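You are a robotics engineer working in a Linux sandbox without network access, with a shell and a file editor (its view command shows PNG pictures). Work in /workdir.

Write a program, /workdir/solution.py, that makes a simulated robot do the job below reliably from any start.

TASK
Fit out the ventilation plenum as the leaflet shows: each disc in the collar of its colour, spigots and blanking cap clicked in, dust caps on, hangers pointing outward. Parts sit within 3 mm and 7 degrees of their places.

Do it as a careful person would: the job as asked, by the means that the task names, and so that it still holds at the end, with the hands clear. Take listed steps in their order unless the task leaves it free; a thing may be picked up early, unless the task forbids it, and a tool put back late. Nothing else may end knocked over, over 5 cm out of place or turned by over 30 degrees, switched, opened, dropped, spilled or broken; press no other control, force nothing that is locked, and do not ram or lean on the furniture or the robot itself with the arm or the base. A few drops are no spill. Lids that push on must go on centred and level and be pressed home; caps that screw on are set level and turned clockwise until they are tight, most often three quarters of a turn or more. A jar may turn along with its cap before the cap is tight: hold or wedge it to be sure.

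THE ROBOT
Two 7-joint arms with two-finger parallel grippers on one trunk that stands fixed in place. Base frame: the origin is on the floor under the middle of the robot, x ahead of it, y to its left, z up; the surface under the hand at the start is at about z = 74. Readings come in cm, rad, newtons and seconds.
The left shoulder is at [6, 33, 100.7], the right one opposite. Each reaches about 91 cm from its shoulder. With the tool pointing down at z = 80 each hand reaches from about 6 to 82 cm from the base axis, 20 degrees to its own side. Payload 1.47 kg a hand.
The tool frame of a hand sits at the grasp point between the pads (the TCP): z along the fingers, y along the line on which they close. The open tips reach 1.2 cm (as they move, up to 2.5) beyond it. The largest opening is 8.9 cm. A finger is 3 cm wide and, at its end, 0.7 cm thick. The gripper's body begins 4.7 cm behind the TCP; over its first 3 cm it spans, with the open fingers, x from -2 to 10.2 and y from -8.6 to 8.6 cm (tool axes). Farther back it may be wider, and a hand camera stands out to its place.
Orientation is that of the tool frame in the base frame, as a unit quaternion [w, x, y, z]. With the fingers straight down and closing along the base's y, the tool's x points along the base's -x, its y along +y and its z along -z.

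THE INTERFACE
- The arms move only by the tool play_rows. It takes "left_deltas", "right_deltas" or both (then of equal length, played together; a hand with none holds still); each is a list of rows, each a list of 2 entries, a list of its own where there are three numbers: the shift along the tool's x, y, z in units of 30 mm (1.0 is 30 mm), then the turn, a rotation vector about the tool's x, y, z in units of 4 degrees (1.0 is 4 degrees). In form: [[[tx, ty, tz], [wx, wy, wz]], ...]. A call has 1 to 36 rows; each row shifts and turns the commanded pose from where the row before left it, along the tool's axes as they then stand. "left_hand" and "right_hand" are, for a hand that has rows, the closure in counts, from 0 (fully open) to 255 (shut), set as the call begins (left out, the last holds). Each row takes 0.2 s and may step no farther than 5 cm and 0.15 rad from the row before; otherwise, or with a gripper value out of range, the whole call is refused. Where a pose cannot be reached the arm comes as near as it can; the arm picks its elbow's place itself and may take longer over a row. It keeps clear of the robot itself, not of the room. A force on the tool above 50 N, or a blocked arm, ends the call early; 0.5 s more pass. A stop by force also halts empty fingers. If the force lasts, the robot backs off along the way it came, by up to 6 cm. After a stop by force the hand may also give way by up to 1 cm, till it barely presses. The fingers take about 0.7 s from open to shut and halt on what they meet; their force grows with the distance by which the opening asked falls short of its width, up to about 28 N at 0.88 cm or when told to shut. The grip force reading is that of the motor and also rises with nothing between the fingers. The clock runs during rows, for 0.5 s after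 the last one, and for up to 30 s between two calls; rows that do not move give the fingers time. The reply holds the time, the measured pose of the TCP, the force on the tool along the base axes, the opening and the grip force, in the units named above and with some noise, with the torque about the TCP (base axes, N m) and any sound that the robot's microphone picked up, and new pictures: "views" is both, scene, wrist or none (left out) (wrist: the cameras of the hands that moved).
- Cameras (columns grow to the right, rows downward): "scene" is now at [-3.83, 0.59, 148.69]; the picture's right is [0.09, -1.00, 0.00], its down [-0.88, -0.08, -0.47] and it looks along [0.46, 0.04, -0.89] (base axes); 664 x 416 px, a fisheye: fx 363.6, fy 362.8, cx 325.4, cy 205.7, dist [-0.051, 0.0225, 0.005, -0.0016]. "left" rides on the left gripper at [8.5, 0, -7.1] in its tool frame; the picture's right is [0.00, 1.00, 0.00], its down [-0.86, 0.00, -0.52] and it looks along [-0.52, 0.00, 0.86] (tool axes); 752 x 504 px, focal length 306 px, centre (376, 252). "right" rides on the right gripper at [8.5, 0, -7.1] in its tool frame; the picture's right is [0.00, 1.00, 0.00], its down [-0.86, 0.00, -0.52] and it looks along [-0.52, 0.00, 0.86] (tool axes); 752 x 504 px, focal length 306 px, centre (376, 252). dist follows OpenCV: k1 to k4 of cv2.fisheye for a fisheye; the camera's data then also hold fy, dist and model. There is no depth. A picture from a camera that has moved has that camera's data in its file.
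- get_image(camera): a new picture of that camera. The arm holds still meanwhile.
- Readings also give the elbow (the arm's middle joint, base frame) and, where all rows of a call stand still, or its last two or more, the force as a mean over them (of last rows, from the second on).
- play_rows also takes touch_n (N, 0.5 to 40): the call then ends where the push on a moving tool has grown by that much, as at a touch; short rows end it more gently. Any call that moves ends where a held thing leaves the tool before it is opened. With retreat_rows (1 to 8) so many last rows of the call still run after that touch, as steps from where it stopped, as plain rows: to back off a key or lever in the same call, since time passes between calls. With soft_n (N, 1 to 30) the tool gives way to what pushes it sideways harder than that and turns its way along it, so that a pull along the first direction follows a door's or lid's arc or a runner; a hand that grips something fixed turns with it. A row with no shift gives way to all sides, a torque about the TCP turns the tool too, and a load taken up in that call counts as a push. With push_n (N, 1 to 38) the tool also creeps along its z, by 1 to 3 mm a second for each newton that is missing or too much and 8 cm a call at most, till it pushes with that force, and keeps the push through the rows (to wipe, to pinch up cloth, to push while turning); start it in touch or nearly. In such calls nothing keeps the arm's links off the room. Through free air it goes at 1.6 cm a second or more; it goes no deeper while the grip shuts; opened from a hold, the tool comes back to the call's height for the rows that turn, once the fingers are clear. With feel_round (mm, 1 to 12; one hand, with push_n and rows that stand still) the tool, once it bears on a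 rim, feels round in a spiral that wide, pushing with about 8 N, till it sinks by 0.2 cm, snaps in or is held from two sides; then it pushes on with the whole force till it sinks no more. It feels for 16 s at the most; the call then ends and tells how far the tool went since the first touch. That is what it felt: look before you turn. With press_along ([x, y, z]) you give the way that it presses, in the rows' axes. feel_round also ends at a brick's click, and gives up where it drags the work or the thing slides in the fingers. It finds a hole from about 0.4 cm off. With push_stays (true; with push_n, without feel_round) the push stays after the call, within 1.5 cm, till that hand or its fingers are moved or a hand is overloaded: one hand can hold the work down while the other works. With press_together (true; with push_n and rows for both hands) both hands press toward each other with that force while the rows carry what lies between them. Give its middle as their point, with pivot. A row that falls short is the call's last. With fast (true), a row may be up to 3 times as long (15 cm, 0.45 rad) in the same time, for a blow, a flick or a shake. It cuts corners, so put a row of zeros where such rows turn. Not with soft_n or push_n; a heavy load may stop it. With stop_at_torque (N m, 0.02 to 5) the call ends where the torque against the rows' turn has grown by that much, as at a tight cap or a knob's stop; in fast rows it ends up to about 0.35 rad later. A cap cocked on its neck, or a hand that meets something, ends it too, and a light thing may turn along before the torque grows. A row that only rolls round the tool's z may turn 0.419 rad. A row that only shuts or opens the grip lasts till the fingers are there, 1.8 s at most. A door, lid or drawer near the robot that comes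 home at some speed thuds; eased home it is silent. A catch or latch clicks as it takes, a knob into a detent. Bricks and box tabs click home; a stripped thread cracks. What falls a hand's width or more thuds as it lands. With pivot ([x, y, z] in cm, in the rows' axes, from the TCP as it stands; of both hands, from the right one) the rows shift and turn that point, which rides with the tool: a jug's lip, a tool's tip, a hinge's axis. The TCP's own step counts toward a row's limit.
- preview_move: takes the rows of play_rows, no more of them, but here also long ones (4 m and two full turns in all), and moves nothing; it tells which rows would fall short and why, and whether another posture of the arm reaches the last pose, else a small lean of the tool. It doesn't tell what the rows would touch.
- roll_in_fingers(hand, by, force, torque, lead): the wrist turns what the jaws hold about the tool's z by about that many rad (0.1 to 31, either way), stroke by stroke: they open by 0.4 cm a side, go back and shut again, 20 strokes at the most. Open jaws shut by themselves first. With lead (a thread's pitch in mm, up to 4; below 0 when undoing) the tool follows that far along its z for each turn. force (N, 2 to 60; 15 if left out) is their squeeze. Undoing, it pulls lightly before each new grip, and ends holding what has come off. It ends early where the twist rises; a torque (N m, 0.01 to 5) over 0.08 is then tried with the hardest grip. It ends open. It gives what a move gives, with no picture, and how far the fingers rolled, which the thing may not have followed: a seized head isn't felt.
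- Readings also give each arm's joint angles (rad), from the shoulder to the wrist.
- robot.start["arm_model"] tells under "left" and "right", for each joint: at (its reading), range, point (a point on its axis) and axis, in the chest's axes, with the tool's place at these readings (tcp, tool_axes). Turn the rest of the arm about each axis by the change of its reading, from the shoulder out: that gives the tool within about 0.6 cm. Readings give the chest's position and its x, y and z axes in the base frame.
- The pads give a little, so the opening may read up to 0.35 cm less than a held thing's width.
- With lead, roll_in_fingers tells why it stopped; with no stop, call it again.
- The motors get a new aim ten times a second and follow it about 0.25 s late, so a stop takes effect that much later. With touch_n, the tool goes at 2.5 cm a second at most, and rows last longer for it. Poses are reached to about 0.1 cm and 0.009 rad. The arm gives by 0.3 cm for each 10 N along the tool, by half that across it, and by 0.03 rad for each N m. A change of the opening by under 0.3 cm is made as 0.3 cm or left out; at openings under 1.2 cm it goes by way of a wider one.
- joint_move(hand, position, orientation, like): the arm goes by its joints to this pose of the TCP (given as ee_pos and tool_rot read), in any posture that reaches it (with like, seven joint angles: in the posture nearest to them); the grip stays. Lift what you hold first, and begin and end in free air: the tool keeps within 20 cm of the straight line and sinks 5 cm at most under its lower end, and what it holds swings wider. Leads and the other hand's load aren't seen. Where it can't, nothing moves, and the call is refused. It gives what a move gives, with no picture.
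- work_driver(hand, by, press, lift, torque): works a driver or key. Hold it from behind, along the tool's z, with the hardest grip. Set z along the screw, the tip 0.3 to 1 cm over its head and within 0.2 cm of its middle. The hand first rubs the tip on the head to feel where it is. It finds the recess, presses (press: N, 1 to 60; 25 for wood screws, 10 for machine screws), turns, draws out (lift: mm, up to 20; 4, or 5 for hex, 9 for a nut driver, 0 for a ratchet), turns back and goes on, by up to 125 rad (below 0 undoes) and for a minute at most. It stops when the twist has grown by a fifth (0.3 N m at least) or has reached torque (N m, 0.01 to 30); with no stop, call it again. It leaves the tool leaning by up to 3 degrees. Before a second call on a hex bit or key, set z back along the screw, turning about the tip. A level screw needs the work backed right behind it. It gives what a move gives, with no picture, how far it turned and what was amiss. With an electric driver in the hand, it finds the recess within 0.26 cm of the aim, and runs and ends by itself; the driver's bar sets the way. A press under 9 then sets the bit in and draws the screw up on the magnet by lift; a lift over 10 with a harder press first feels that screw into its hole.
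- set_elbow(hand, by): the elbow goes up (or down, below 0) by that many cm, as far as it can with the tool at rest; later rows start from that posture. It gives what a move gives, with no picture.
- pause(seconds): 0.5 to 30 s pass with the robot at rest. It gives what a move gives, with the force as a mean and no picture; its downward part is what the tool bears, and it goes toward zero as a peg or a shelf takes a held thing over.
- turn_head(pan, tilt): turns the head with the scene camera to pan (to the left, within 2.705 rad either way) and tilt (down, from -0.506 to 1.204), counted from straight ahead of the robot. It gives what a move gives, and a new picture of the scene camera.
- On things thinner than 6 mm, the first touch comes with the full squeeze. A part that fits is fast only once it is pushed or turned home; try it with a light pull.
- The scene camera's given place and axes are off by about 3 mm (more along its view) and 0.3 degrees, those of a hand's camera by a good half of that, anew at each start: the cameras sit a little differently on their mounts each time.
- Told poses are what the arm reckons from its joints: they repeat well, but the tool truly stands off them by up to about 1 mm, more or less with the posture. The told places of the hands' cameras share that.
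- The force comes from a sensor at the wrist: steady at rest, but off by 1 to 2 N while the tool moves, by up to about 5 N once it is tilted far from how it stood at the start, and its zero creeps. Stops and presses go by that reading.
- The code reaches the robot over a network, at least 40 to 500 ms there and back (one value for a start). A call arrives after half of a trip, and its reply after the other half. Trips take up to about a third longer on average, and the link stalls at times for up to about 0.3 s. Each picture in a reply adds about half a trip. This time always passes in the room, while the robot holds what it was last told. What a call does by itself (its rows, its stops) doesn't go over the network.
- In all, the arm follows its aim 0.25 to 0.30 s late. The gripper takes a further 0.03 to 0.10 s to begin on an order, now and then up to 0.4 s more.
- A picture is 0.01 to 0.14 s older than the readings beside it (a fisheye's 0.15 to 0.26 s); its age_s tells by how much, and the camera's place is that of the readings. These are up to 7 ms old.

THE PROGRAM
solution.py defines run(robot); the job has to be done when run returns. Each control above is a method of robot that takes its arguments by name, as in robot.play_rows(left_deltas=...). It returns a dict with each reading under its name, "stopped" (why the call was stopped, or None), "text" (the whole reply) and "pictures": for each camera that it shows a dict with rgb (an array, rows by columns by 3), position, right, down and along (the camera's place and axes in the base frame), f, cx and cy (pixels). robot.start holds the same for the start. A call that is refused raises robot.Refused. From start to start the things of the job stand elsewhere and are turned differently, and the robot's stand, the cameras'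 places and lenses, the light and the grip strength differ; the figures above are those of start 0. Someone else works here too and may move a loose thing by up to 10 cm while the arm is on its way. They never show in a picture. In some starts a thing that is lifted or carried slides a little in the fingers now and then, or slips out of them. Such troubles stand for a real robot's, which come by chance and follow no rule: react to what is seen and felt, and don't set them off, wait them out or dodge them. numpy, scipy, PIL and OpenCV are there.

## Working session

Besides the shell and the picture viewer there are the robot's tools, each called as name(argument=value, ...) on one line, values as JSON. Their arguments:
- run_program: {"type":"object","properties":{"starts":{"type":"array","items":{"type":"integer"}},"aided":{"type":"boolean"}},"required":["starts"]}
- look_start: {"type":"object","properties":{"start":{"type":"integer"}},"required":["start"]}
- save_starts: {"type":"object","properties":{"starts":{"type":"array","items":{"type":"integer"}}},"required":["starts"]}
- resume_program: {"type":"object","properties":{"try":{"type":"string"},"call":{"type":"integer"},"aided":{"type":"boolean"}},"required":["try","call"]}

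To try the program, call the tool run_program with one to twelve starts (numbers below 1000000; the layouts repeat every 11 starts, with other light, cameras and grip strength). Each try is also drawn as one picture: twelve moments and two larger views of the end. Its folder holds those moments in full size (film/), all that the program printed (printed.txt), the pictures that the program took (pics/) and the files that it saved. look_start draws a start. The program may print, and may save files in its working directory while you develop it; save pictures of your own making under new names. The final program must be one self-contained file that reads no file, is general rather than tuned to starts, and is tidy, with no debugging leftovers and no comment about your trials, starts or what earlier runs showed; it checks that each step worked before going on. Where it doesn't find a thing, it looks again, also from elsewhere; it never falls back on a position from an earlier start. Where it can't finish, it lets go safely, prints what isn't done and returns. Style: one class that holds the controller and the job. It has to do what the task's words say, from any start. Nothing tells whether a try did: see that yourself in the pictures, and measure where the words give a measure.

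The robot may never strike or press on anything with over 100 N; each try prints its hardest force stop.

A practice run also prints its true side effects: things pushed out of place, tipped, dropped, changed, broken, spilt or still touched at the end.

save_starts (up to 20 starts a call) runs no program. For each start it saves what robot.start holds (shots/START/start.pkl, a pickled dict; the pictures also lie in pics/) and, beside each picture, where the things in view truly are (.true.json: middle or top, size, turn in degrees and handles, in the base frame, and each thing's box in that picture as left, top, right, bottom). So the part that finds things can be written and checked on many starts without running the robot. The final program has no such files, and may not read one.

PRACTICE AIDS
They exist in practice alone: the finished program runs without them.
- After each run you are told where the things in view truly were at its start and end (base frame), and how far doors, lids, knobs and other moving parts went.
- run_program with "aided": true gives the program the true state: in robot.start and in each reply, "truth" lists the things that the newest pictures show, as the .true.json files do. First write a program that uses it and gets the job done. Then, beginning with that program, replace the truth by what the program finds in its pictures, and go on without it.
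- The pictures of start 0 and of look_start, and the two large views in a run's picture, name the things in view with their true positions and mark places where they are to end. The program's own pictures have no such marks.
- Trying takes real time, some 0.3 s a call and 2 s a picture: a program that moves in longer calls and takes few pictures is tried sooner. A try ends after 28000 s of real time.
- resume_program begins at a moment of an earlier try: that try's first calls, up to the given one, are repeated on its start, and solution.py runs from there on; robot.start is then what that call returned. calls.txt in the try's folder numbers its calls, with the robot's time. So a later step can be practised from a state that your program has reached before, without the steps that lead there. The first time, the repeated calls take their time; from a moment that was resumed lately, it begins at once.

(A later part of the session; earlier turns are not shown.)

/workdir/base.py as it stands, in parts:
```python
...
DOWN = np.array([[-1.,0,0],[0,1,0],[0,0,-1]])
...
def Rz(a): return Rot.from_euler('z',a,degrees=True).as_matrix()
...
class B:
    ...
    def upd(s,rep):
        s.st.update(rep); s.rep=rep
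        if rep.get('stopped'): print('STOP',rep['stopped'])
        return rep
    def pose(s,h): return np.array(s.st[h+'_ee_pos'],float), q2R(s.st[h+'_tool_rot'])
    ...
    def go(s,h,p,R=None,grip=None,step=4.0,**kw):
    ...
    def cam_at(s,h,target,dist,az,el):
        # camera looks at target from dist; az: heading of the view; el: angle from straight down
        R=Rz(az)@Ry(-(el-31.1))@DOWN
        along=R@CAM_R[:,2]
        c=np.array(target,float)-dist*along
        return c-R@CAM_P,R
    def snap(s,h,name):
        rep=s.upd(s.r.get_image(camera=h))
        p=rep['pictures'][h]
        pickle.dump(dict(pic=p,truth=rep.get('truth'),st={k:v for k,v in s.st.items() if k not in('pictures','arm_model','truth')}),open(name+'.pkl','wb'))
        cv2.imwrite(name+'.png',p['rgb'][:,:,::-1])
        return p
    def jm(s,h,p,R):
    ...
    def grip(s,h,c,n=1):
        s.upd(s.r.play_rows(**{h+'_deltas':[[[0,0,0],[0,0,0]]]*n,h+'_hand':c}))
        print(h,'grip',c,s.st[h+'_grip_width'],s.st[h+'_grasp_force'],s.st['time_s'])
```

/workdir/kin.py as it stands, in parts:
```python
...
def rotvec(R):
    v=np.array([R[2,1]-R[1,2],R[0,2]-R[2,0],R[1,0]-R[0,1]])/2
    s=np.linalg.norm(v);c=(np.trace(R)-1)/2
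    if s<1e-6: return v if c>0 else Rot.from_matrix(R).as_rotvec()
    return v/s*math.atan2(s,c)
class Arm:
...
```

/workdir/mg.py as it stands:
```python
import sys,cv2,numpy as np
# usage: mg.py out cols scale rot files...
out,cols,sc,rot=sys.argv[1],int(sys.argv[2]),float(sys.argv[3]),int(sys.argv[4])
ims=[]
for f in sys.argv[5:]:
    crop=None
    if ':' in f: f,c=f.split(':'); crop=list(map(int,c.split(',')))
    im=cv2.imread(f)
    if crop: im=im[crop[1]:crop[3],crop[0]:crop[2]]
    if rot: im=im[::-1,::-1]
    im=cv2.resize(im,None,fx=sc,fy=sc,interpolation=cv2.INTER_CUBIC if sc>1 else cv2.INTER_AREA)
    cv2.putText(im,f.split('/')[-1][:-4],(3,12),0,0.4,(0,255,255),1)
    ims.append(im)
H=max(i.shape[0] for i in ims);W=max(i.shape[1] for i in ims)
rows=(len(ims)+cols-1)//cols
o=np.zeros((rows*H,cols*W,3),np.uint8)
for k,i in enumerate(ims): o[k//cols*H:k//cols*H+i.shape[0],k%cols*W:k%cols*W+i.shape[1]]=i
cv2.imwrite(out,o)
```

View /workdir/v/a.png

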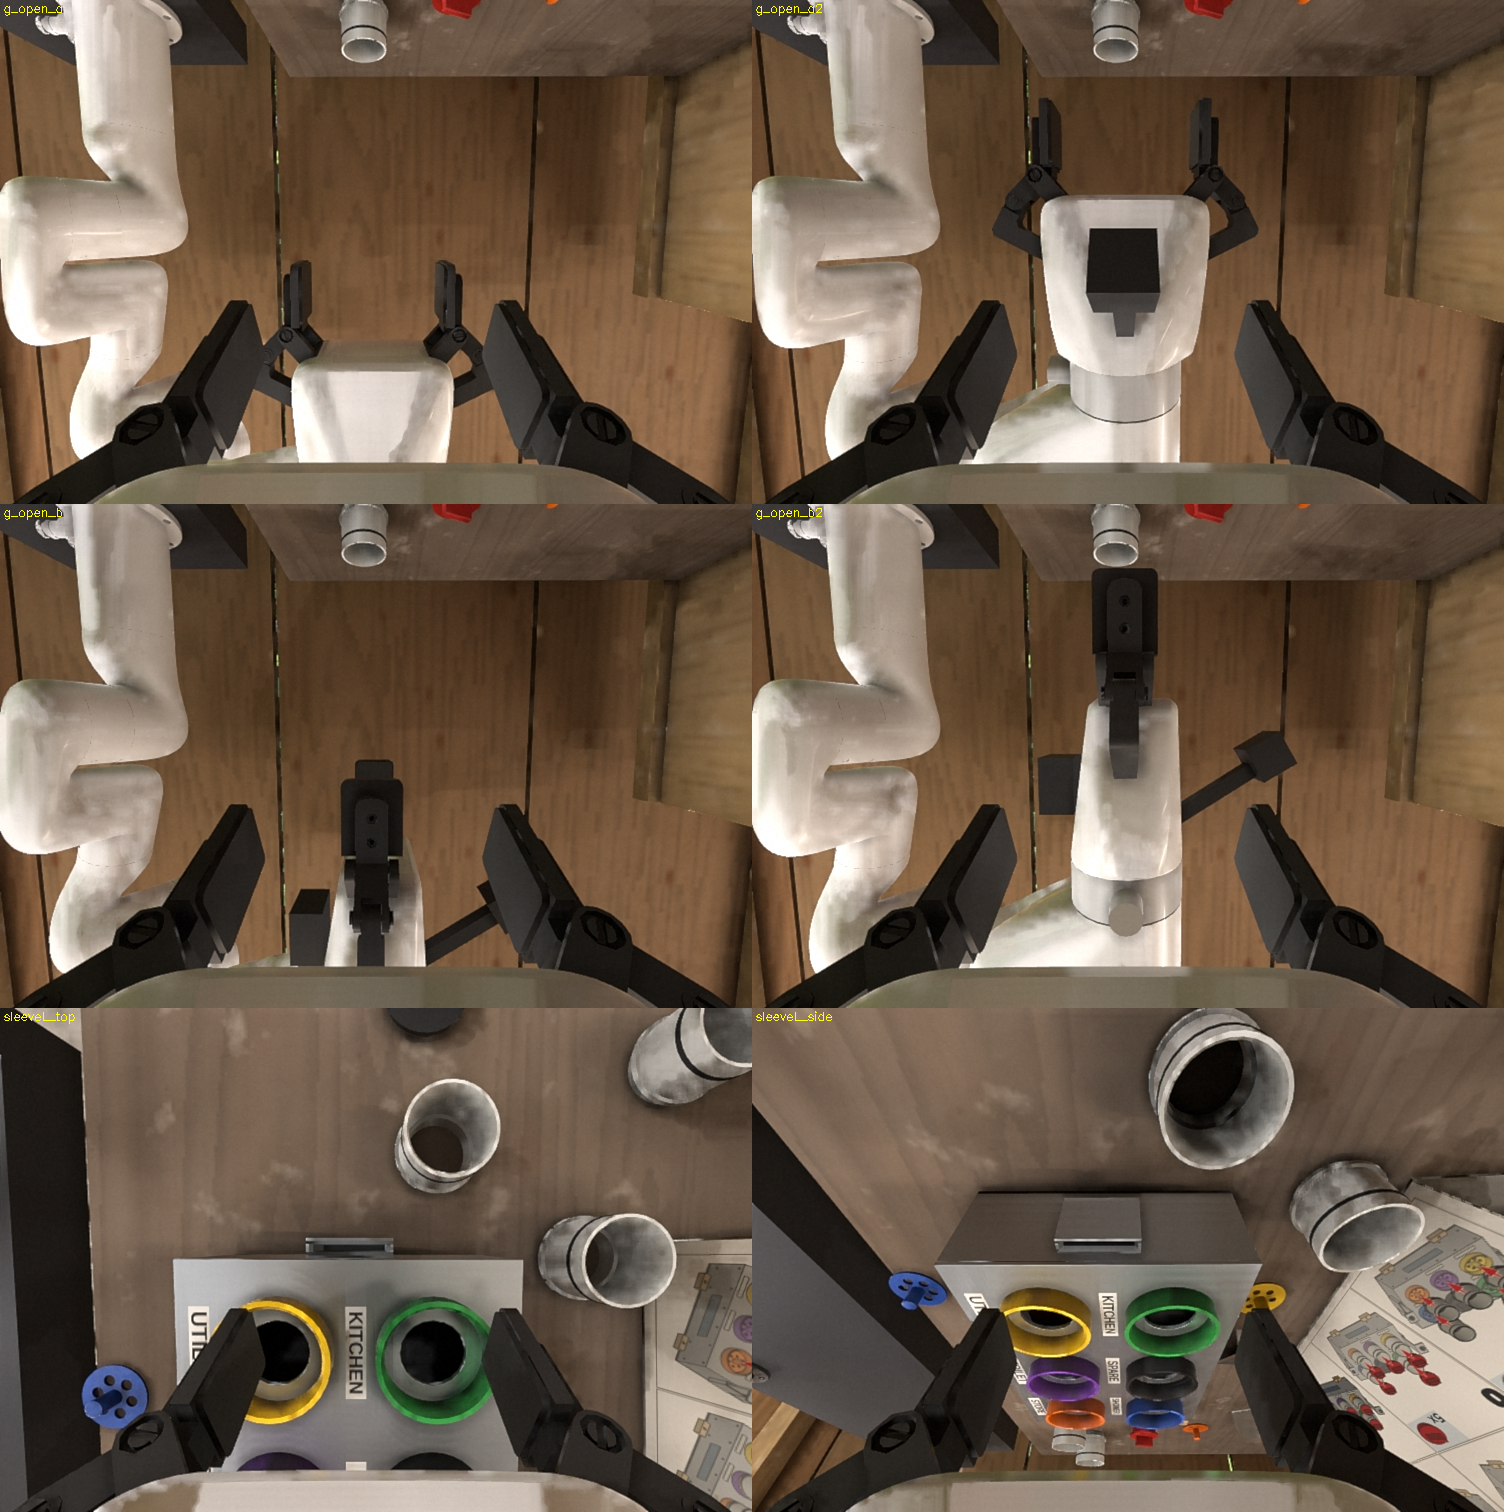

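View /workdir/v/b.png

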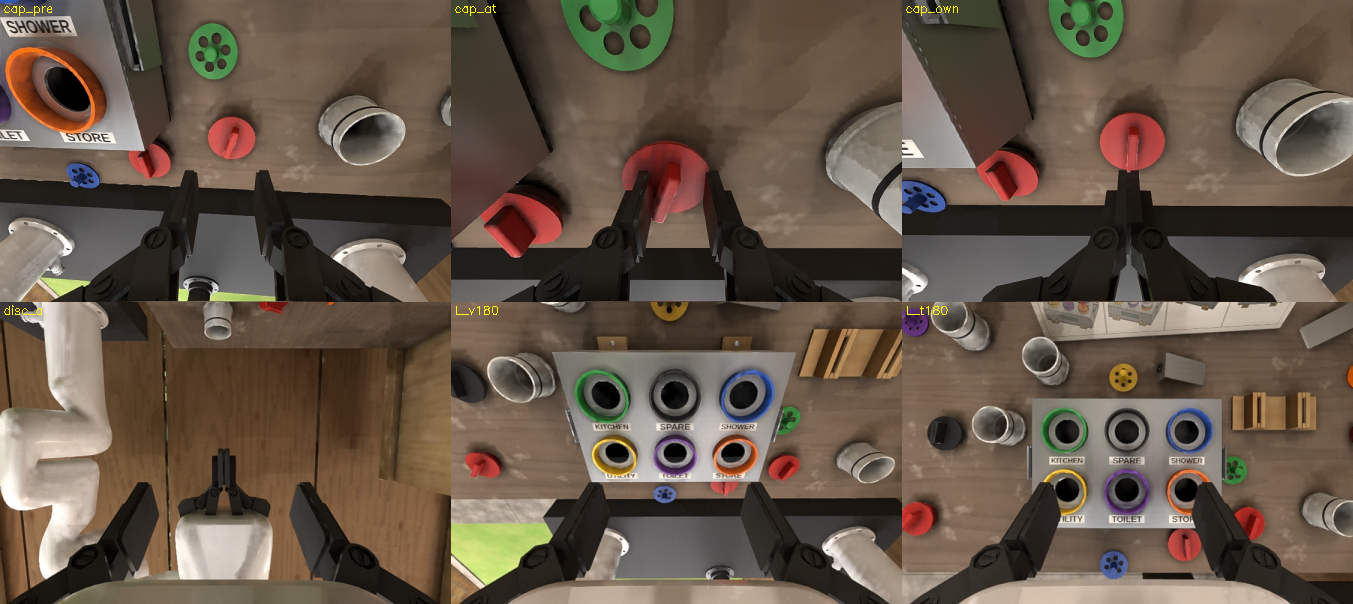

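```bash
cd /workdir; python3 - <<'E'
import pickle,glob,os
L=[]
for f in glob.glob('runs/004_start0/*.pkl'):
    d=pickle.load(open(f,'rb'));L.append((d['st']['time_s'],os.path.getmtime(f),os.path.basename(f)))
L.sort()
for a,b in zip(L,L[1:]): print(b[2],b[0],round(b[0]-a[0],1),round(b[1]-a[1],1))
print(L[0][0],L[0][1]-os.path.getmtime('runs/004_start0/solution.py'), os.path.getmtime('runs/004_start0/film.png')-L[-1][1])
E
ls runs/004_start0/pics | head -5; ps aux | head -20; df -h /workdir
```

```text
L_t45.pkl 18.4 2.1 5.9
L_v90.pkl 21.0 2.6 8.9
L_t90.pkl 23.2 2.2 7.9
L_v180.pkl 27.0 3.8 12.6
L_t180.pkl 29.2 2.2 7.1
L_v270.pkl 31.7 2.5 7.4
L_t270.pkl 33.8 2.1 6.1
L_v315.pkl 35.5 1.7 7.5
L_t315.pkl 37.5 2.0 6.0
sleeveL_top.pkl 39.9 2.4 7.6
sleeveL_side.pkl 42.3 2.4 7.5
g_open_a.pkl 50.1 7.8 22.4
g_open_a2.pkl 51.8 1.7 6.0
g_open_b2.pkl 55.4 3.6 8.8
g_open_b.pkl 57.1 1.7 4.6
cap_pre.pkl 60.7 3.6 8.3
cap_at.pkl 64.5 3.8 14.2
cap_own.pkl 67.4 2.9 14.2
cap_a.pkl 67.4 0.0 2.0
cap_b.pkl 70.3 2.9 10.6
disc_pre.pkl 78.2 7.9 25.9
disc_at.pkl 79.4 1.2 5.5
disc_own.pkl 84.8 5.4 20.5
disc_a.pkl 84.8 0.0 2.2
disc_b.pkl 88.8 4.0 12.5
hang_pre.pkl 99.3 10.5 37.2
hang_at.pkl 101.2 1.9 6.1
hang_own.pkl 107.0 5.8 19.4
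hang_a.pkl 107.0 0.0 2.1
hang_b.pkl 111.1 4.1 11.8
16.3 50.04653787612915 -1798473452.1556067
000_left.json
000_left.png
000_right.json
000_right.png
000_scene.json
USER       PID %CPU %MEM    VSZ   RSS TTY      STAT START   TIME COMMAND
root         1  0.3  0.3  65176 13284 ?        S<Ll 15:31   0:05 /process_api --firecracker-init --addr 0.0.0.0:2024 --max-ws-buffer-size 32768 --block-local-connections --log-vsock-port 5002 --control-vsock-port 5001 --listen-vsock-port 2024 --tcp-readiness-only --auth-required
root         2  0.0  0.0      0     0 ?        S    15:31   0:00 [kthreadd]
root         3  0.0  0.0      0     0 ?        S    15:31   0:00 [pool_workqueue_release]
root         4  0.0  0.0      0     0 ?        I<   15:31   0:00 [kworker/R-rcu_gp]
root         5  0.0  0.0      0     0 ?        I<   15:31   0:00 [kworker/R-sync_wq]
root         6  0.0  0.0      0     0 ?        I<   15:31   0:00 [kworker/R-kvfree_rcu_reclaim]
root         7  0.0  0.0      0     0 ?        I<   15:31   0:00 [kworker/R-slub_flushwq]
root         8  0.0  0.0      0     0 ?        I<   15:31   0:00 [kworker/R-netns]
root         9  0.0  0.0      0     0 ?        I    15:31   0:00 [kworker/0:0-cgroup_pidlist_destroy]
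root        10  0.0  0.0      0     0 ?        I<   15:31   0:00 [kworker/0:0H-kblockd]
root        12  0.0  0.0      0     0 ?        I    15:31   0:00 [kworker/u8:0-ext4-rsv-conversion]
root        13  0.0  0.0      0     0 ?        I<   15:31   0:00 [kworker/R-mm_percpu_wq]
root        14  0.0  0.0      0     0 ?        S    15:31   0:00 [ksoftirqd/0]
root        15  0.0  0.0      0     0 ?        I    15:31   0:00 [rcu_preempt]
root        16  0.0  0.0      0     0 ?        S    15:31   0:00 [rcu_exp_par_gp_kthread_worker/0]
root        17  0.0  0.0      0     0 ?        S    15:31   0:00 [rcu_exp_gp_kthread_worker]
root        18  0.0  0.0      0     0 ?        S    15:31   0:00 [migration/0]
root        19  0.0  0.0      0     0 ?        I<   15:31   0:00 [kworker/R-vmap_drain]
root        20  0.0  0.0      0     0 ?        I<   15:31   0:00 [kworker/R-vmap_drain_helpers]
Filesystem      Size  Used Avail Use% Mounted on
/dev/vda        252G  1.5G   80G   2% /
```

```bash
cd /workdir; cat > dv.py <<'E'
import pickle,cv2,numpy as np
from scipy.spatial.transform import Rotation as Rot
class V:
    def __init__(s,f,d=None):
        D=pickle.load(open(f,'rb'));p=D['pic'];s.D=D;s.p=p;s.rgb=p['rgb']
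        s.C0=np.array(p['position'],float);s.R0=Rot.from_matrix(np.array([p['right'],p['down'],p['along']]).T).as_matrix();s.f=p['f'];s.c=np.array([p['cx'],p['cy']])
        s.set(np.zeros(6) if d is None else d)
    def set(s,d):
        s.C=s.C0+s.R0@d[:3];s.R=s.R0@Rot.from_rotvec(d[3:6]).as_matrix()
    def proj(s,X):
        q=(np.asarray(X)-s.C)@s.R;return q[...,:2]/q[...,2:]*s.f+s.c
    def ray(s,u):
        u=np.asarray(u,float);return np.concatenate([(u-s.c)/s.f,np.ones(u.shape[:-1]+(1,))],-1)@s.R.T
    def onz(s,u,z):
        r=s.ray(u);return s.C+r*((z-s.C[2])/r[...,2:])
    def ortho(s,x0,x1,y0,y1,z,res):
        xs=np.arange(x1,x0,-res);ys=np.arange(y1,y0,-res)
        X=np.stack(np.broadcast_arrays(xs[:,None],ys[None],z),-1);u=s.proj(X).astype(np.float32)
        return cv2.remap(s.rgb,u[...,0],u[...,1],cv2.INTER_CUBIC)
def tri(vs,us):
    A=np.zeros((3,3));b=np.zeros(3)
    for v,u in zip(vs,us):
        r=v.ray(u);r/=np.linalg.norm(r);M=np.eye(3)-np.outer(r,r);A+=M;b+=M@v.C
    X=np.linalg.solve(A,b);return X,[np.round(v.proj(X)-u,1) for v,u in zip(vs,us)]
E
python3 - <<'E'
from dv import *
import glob
vs=[V(f) for f in sorted(glob.glob('runs/004_start0/L_*.pkl'))]
for z in np.arange(80,86,.25):
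    o=np.array([v.ortho(35.5,36.8+0.8,3,25,z,.1) for v in vs]).astype(float).mean(-1)
    o=o-o.mean((1,2),keepdims=True);o/=o.std((1,2),keepdims=True)
    print(z,round(np.median(o,0).std(),3),end='; ')
o=np.median([v.ortho(30,58,-4,32,82,.04) for v in vs],0).astype(np.uint8)
cv2.imwrite('v/a.png',o[:,:,::-1])
E
R=runs/004_start0; python3 mg.py v/b.png 1 6 0 $R/sleeveL_top.png:285,215,415,270 $R/sleeveL_side.png:285,175,415,265 runs/003_start0/pl_right.png:370,205,500,290
```

```text
80.0 0.876; 80.25 0.877; 80.5 0.879; 80.75 0.881; 81.0 0.884; 81.25 0.882; 81.5 0.877; 81.75 0.87; 82.0 0.861; 82.25 0.846; 82.5 0.837; 82.75 0.82; 83.0 0.799; 83.25 0.783; 83.5 0.767; 83.75 0.75; 84.0 0.728; 84.25 0.702; 84.5 0.683; 84.75 0.657; 85.0 0.626; 85.25 0.602; 85.5 0.584; 85.75 0.559; 
```

View /workdir/v/a.png

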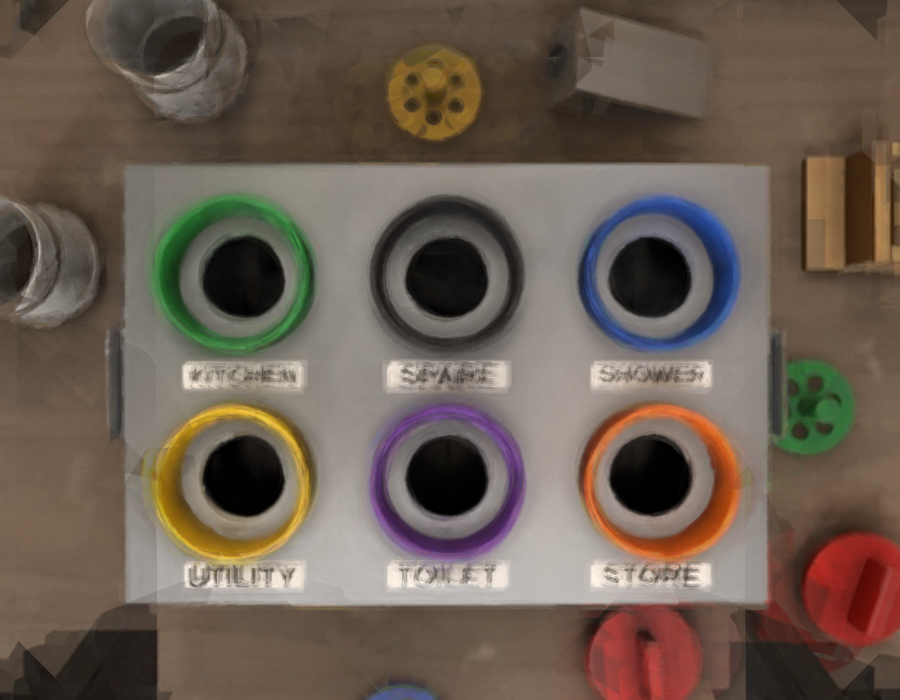

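View /workdir/v/b.png

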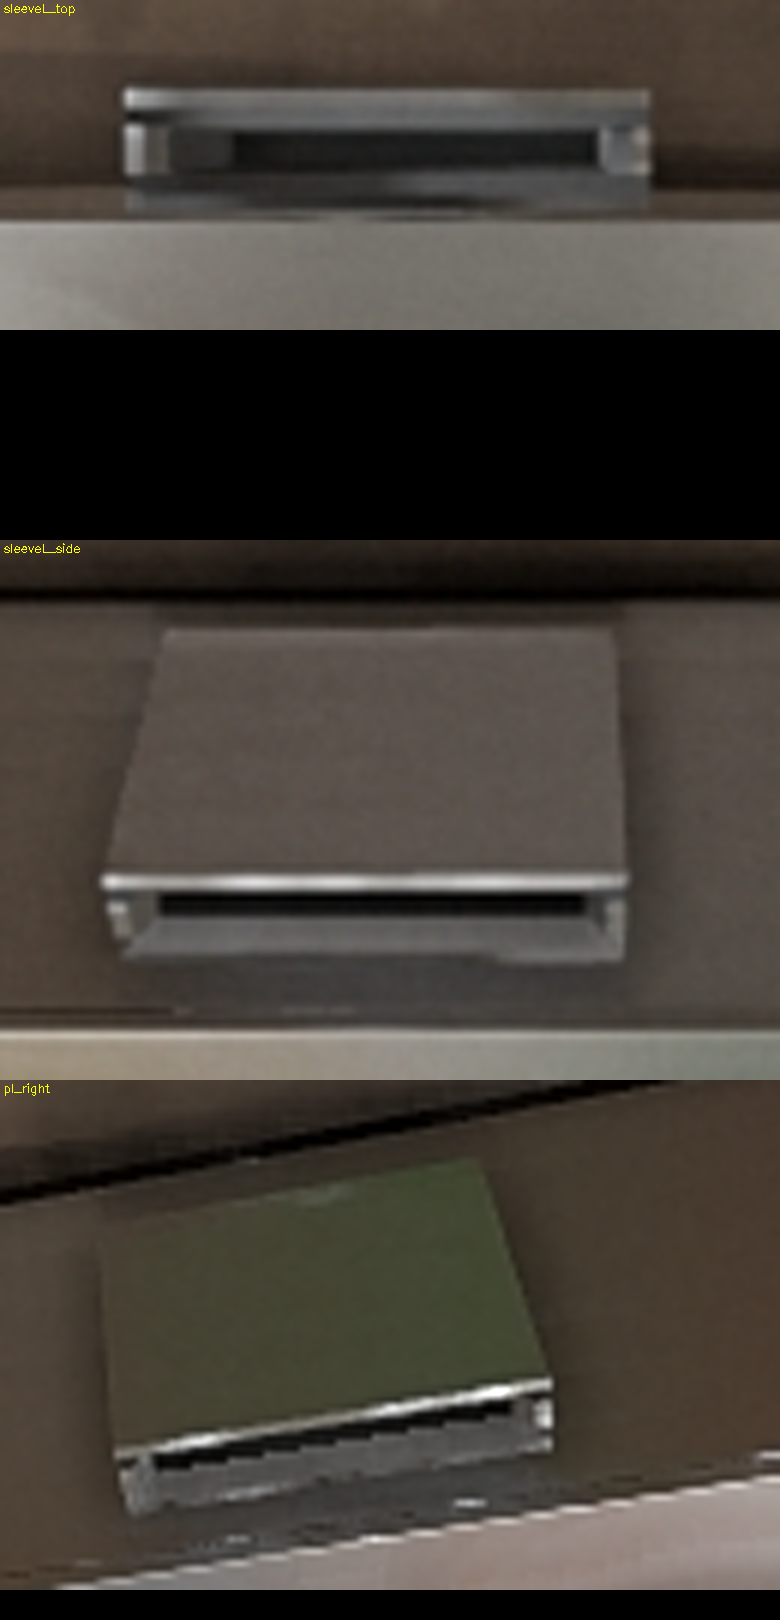

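```bash
cd /workdir; cat >> base.py <<'E'
    def path(s,h,p,R,step=4.5,rs=0.14):
        a=Arm(s.r.start,h);p0,R0=s.pose(h);p=np.array(p,float);q0=np.array(s.st[h+'_joint angles'])
        def split(R):
            z=R[:,2];ax=np.cross([0,0,-1],z);n=np.linalg.norm(ax);sw=ax/n*math.atan2(n,-z[2]) if n>1e-9 else ax
            Q=Rot.from_rotvec(-sw).as_matrix()@R@DOWN.T
            return sw,math.atan2(Q[1,0],Q[0,0])
        s0,y0=split(R0);s1,y1=split(R)
        d=(y1-y0+np.pi)%(2*np.pi)-np.pi
        az=lambda x:math.atan2(x[1]-a.pt[0][1],x[0]-a.pt[0][0])
        j=q0[6]*a.ax[0][2]-(d-(az(p)-az(p0)))
        if abs(j)>np.pi: d+=2*np.pi*np.sign(j)
        n=max(1,int(math.ceil(max(np.linalg.norm(p-p0)/step,(abs(d)+np.linalg.norm(s1-s0))/rs))))
        P=[(p0+(p-p0)*t,Rot.from_rotvec(s0+(s1-s0)*t).as_matrix()@Rz(np.degrees(y0+d*t))@DOWN) for t in np.linspace(0,1,n+1)]
        return [[list(map(float,A[1].T@(B_[0]-A[0])/3)),list(map(float,np.degrees(rotvec(A[1].T@B_[1]))/4))] for A,B_ in zip(P,P[1:])]
    def mv(s,goals,grips={},**kw):
        rows={h:s.path(h,*g,**({'step':9,'rs':.35} if kw.get('fast') else {})) for h,g in goals.items()};n=max(map(len,rows.values()))
        for h in rows: rows[h]+=[[[0,0,0],[0,0,0]]]*(n-len(rows[h]))
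        for i in range(0,n,36):
            s.upd(s.r.play_rows(**{h+'_deltas':r[i:i+36] for h,r in rows.items()},**{h+'_hand':g for h,g in grips.items()},**kw))
        for h,(p,R) in goals.items():
            p1,R1=s.pose(h)
            print(h,'mv',n,np.round(p,2),'err',np.round(p1-p,2),round(np.degrees(Rot.from_matrix(R.T@R1).magnitude()),2),'w',s.st[h+'_grip_width'],'q',np.round(s.st[h+'_joint angles'],2),'t',s.st['time_s'])
E
cat kin.py base.py - > solution.py <<'E'
def Y(a): return Rz(a)@DOWN
def run(robot):
    b=B(robot);T=robot.start['truth']
    if isinstance(T,dict): T=T['things']
    PL={47.4:(0,44,14),66.1:(1,62,-6),80.1:(2,60,2),49.3:(3,65,0),35.5:(4,48,8),56.4:(5,61,8),42.0:(6,52,6),26.6:(7,44,6),42.3:(8,61,-8),45.3:(9,59,9),81.9:(10,66,-1)}
    n,px,py=PL[[t for t in T if 'blanking' in t['name']][0]['centre'][0]]
    top=lambda x,y,z,az:b.cam_at('',[x,y,z],0,az,0)
    for h,sg in(('left',1),('right',-1)):
        b.jm(h,*top(px+4,py+34*sg,116,180))
    b.snap('left','s_l0');b.snap('right','s_r0')
    b.mv({'left':top(px+12,py+6,116,180)},fast=True);b.snap('left','s_l1')
    b.mv({'left':top(px-8,py+40,114,180),'right':top(px+12,py-12,116,180)},fast=True);b.snap('left','s_l2');b.snap('right','s_r1')
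    b.mv({'right':top(px-8,py-38,114,180)},fast=True);b.snap('right','s_r2')
    jobs={0:[('right','hang',[66.6,-22.2,77.3],114,90),('right','disc',[58,-28.5,77.2],180,150)],1:[('left','spig',[46.7,27.5,79.2],180,0),('left','black',[66.1,37.5,77.8],102,150)],2:[('right','cap',[49.1,-32.2,77.8],194,150)]}.get(n,[])
    for h,name,p,yaw,op in jobs:
        o='left' if h=='right' else 'right';sg=1 if h=='left' else -1;p=np.array(p)
        S=np.array([40,12*sg,104.])
        b.mv({h:(p+[0,0,9],Y(yaw)),o:b.cam_at(o,S+[0,0,-1],19,90*sg,90)},{h:op});b.snap(h,name+'_pre')
        b.go(h,p,step=2); b.snap(h,name+'_at'); b.grip(h,255); b.snap(h,name+'_shut'); b.go(h,p+[0,0,18])
        b.mv({h:(S,Y(180-90*sg))}); b.snap(h,name+'_own'); b.snap(o,name+'_a')
        b.mv({h:(S,Y(180))}); b.snap(o,name+'_b')
        b.mv({h:(S+[0,0,6],Y(180+45*sg))}); b.snap(o,name+'_c')
        b.mv({h:(p+[0,0,15],Y(yaw))});b.go(h,p+[0,0,1]); b.go(h,p-[0,0,1],step=.5,touch_n=4); b.grip(h,op); b.go(h,p+[0,0,18])
E
```

```text
(no output)
```

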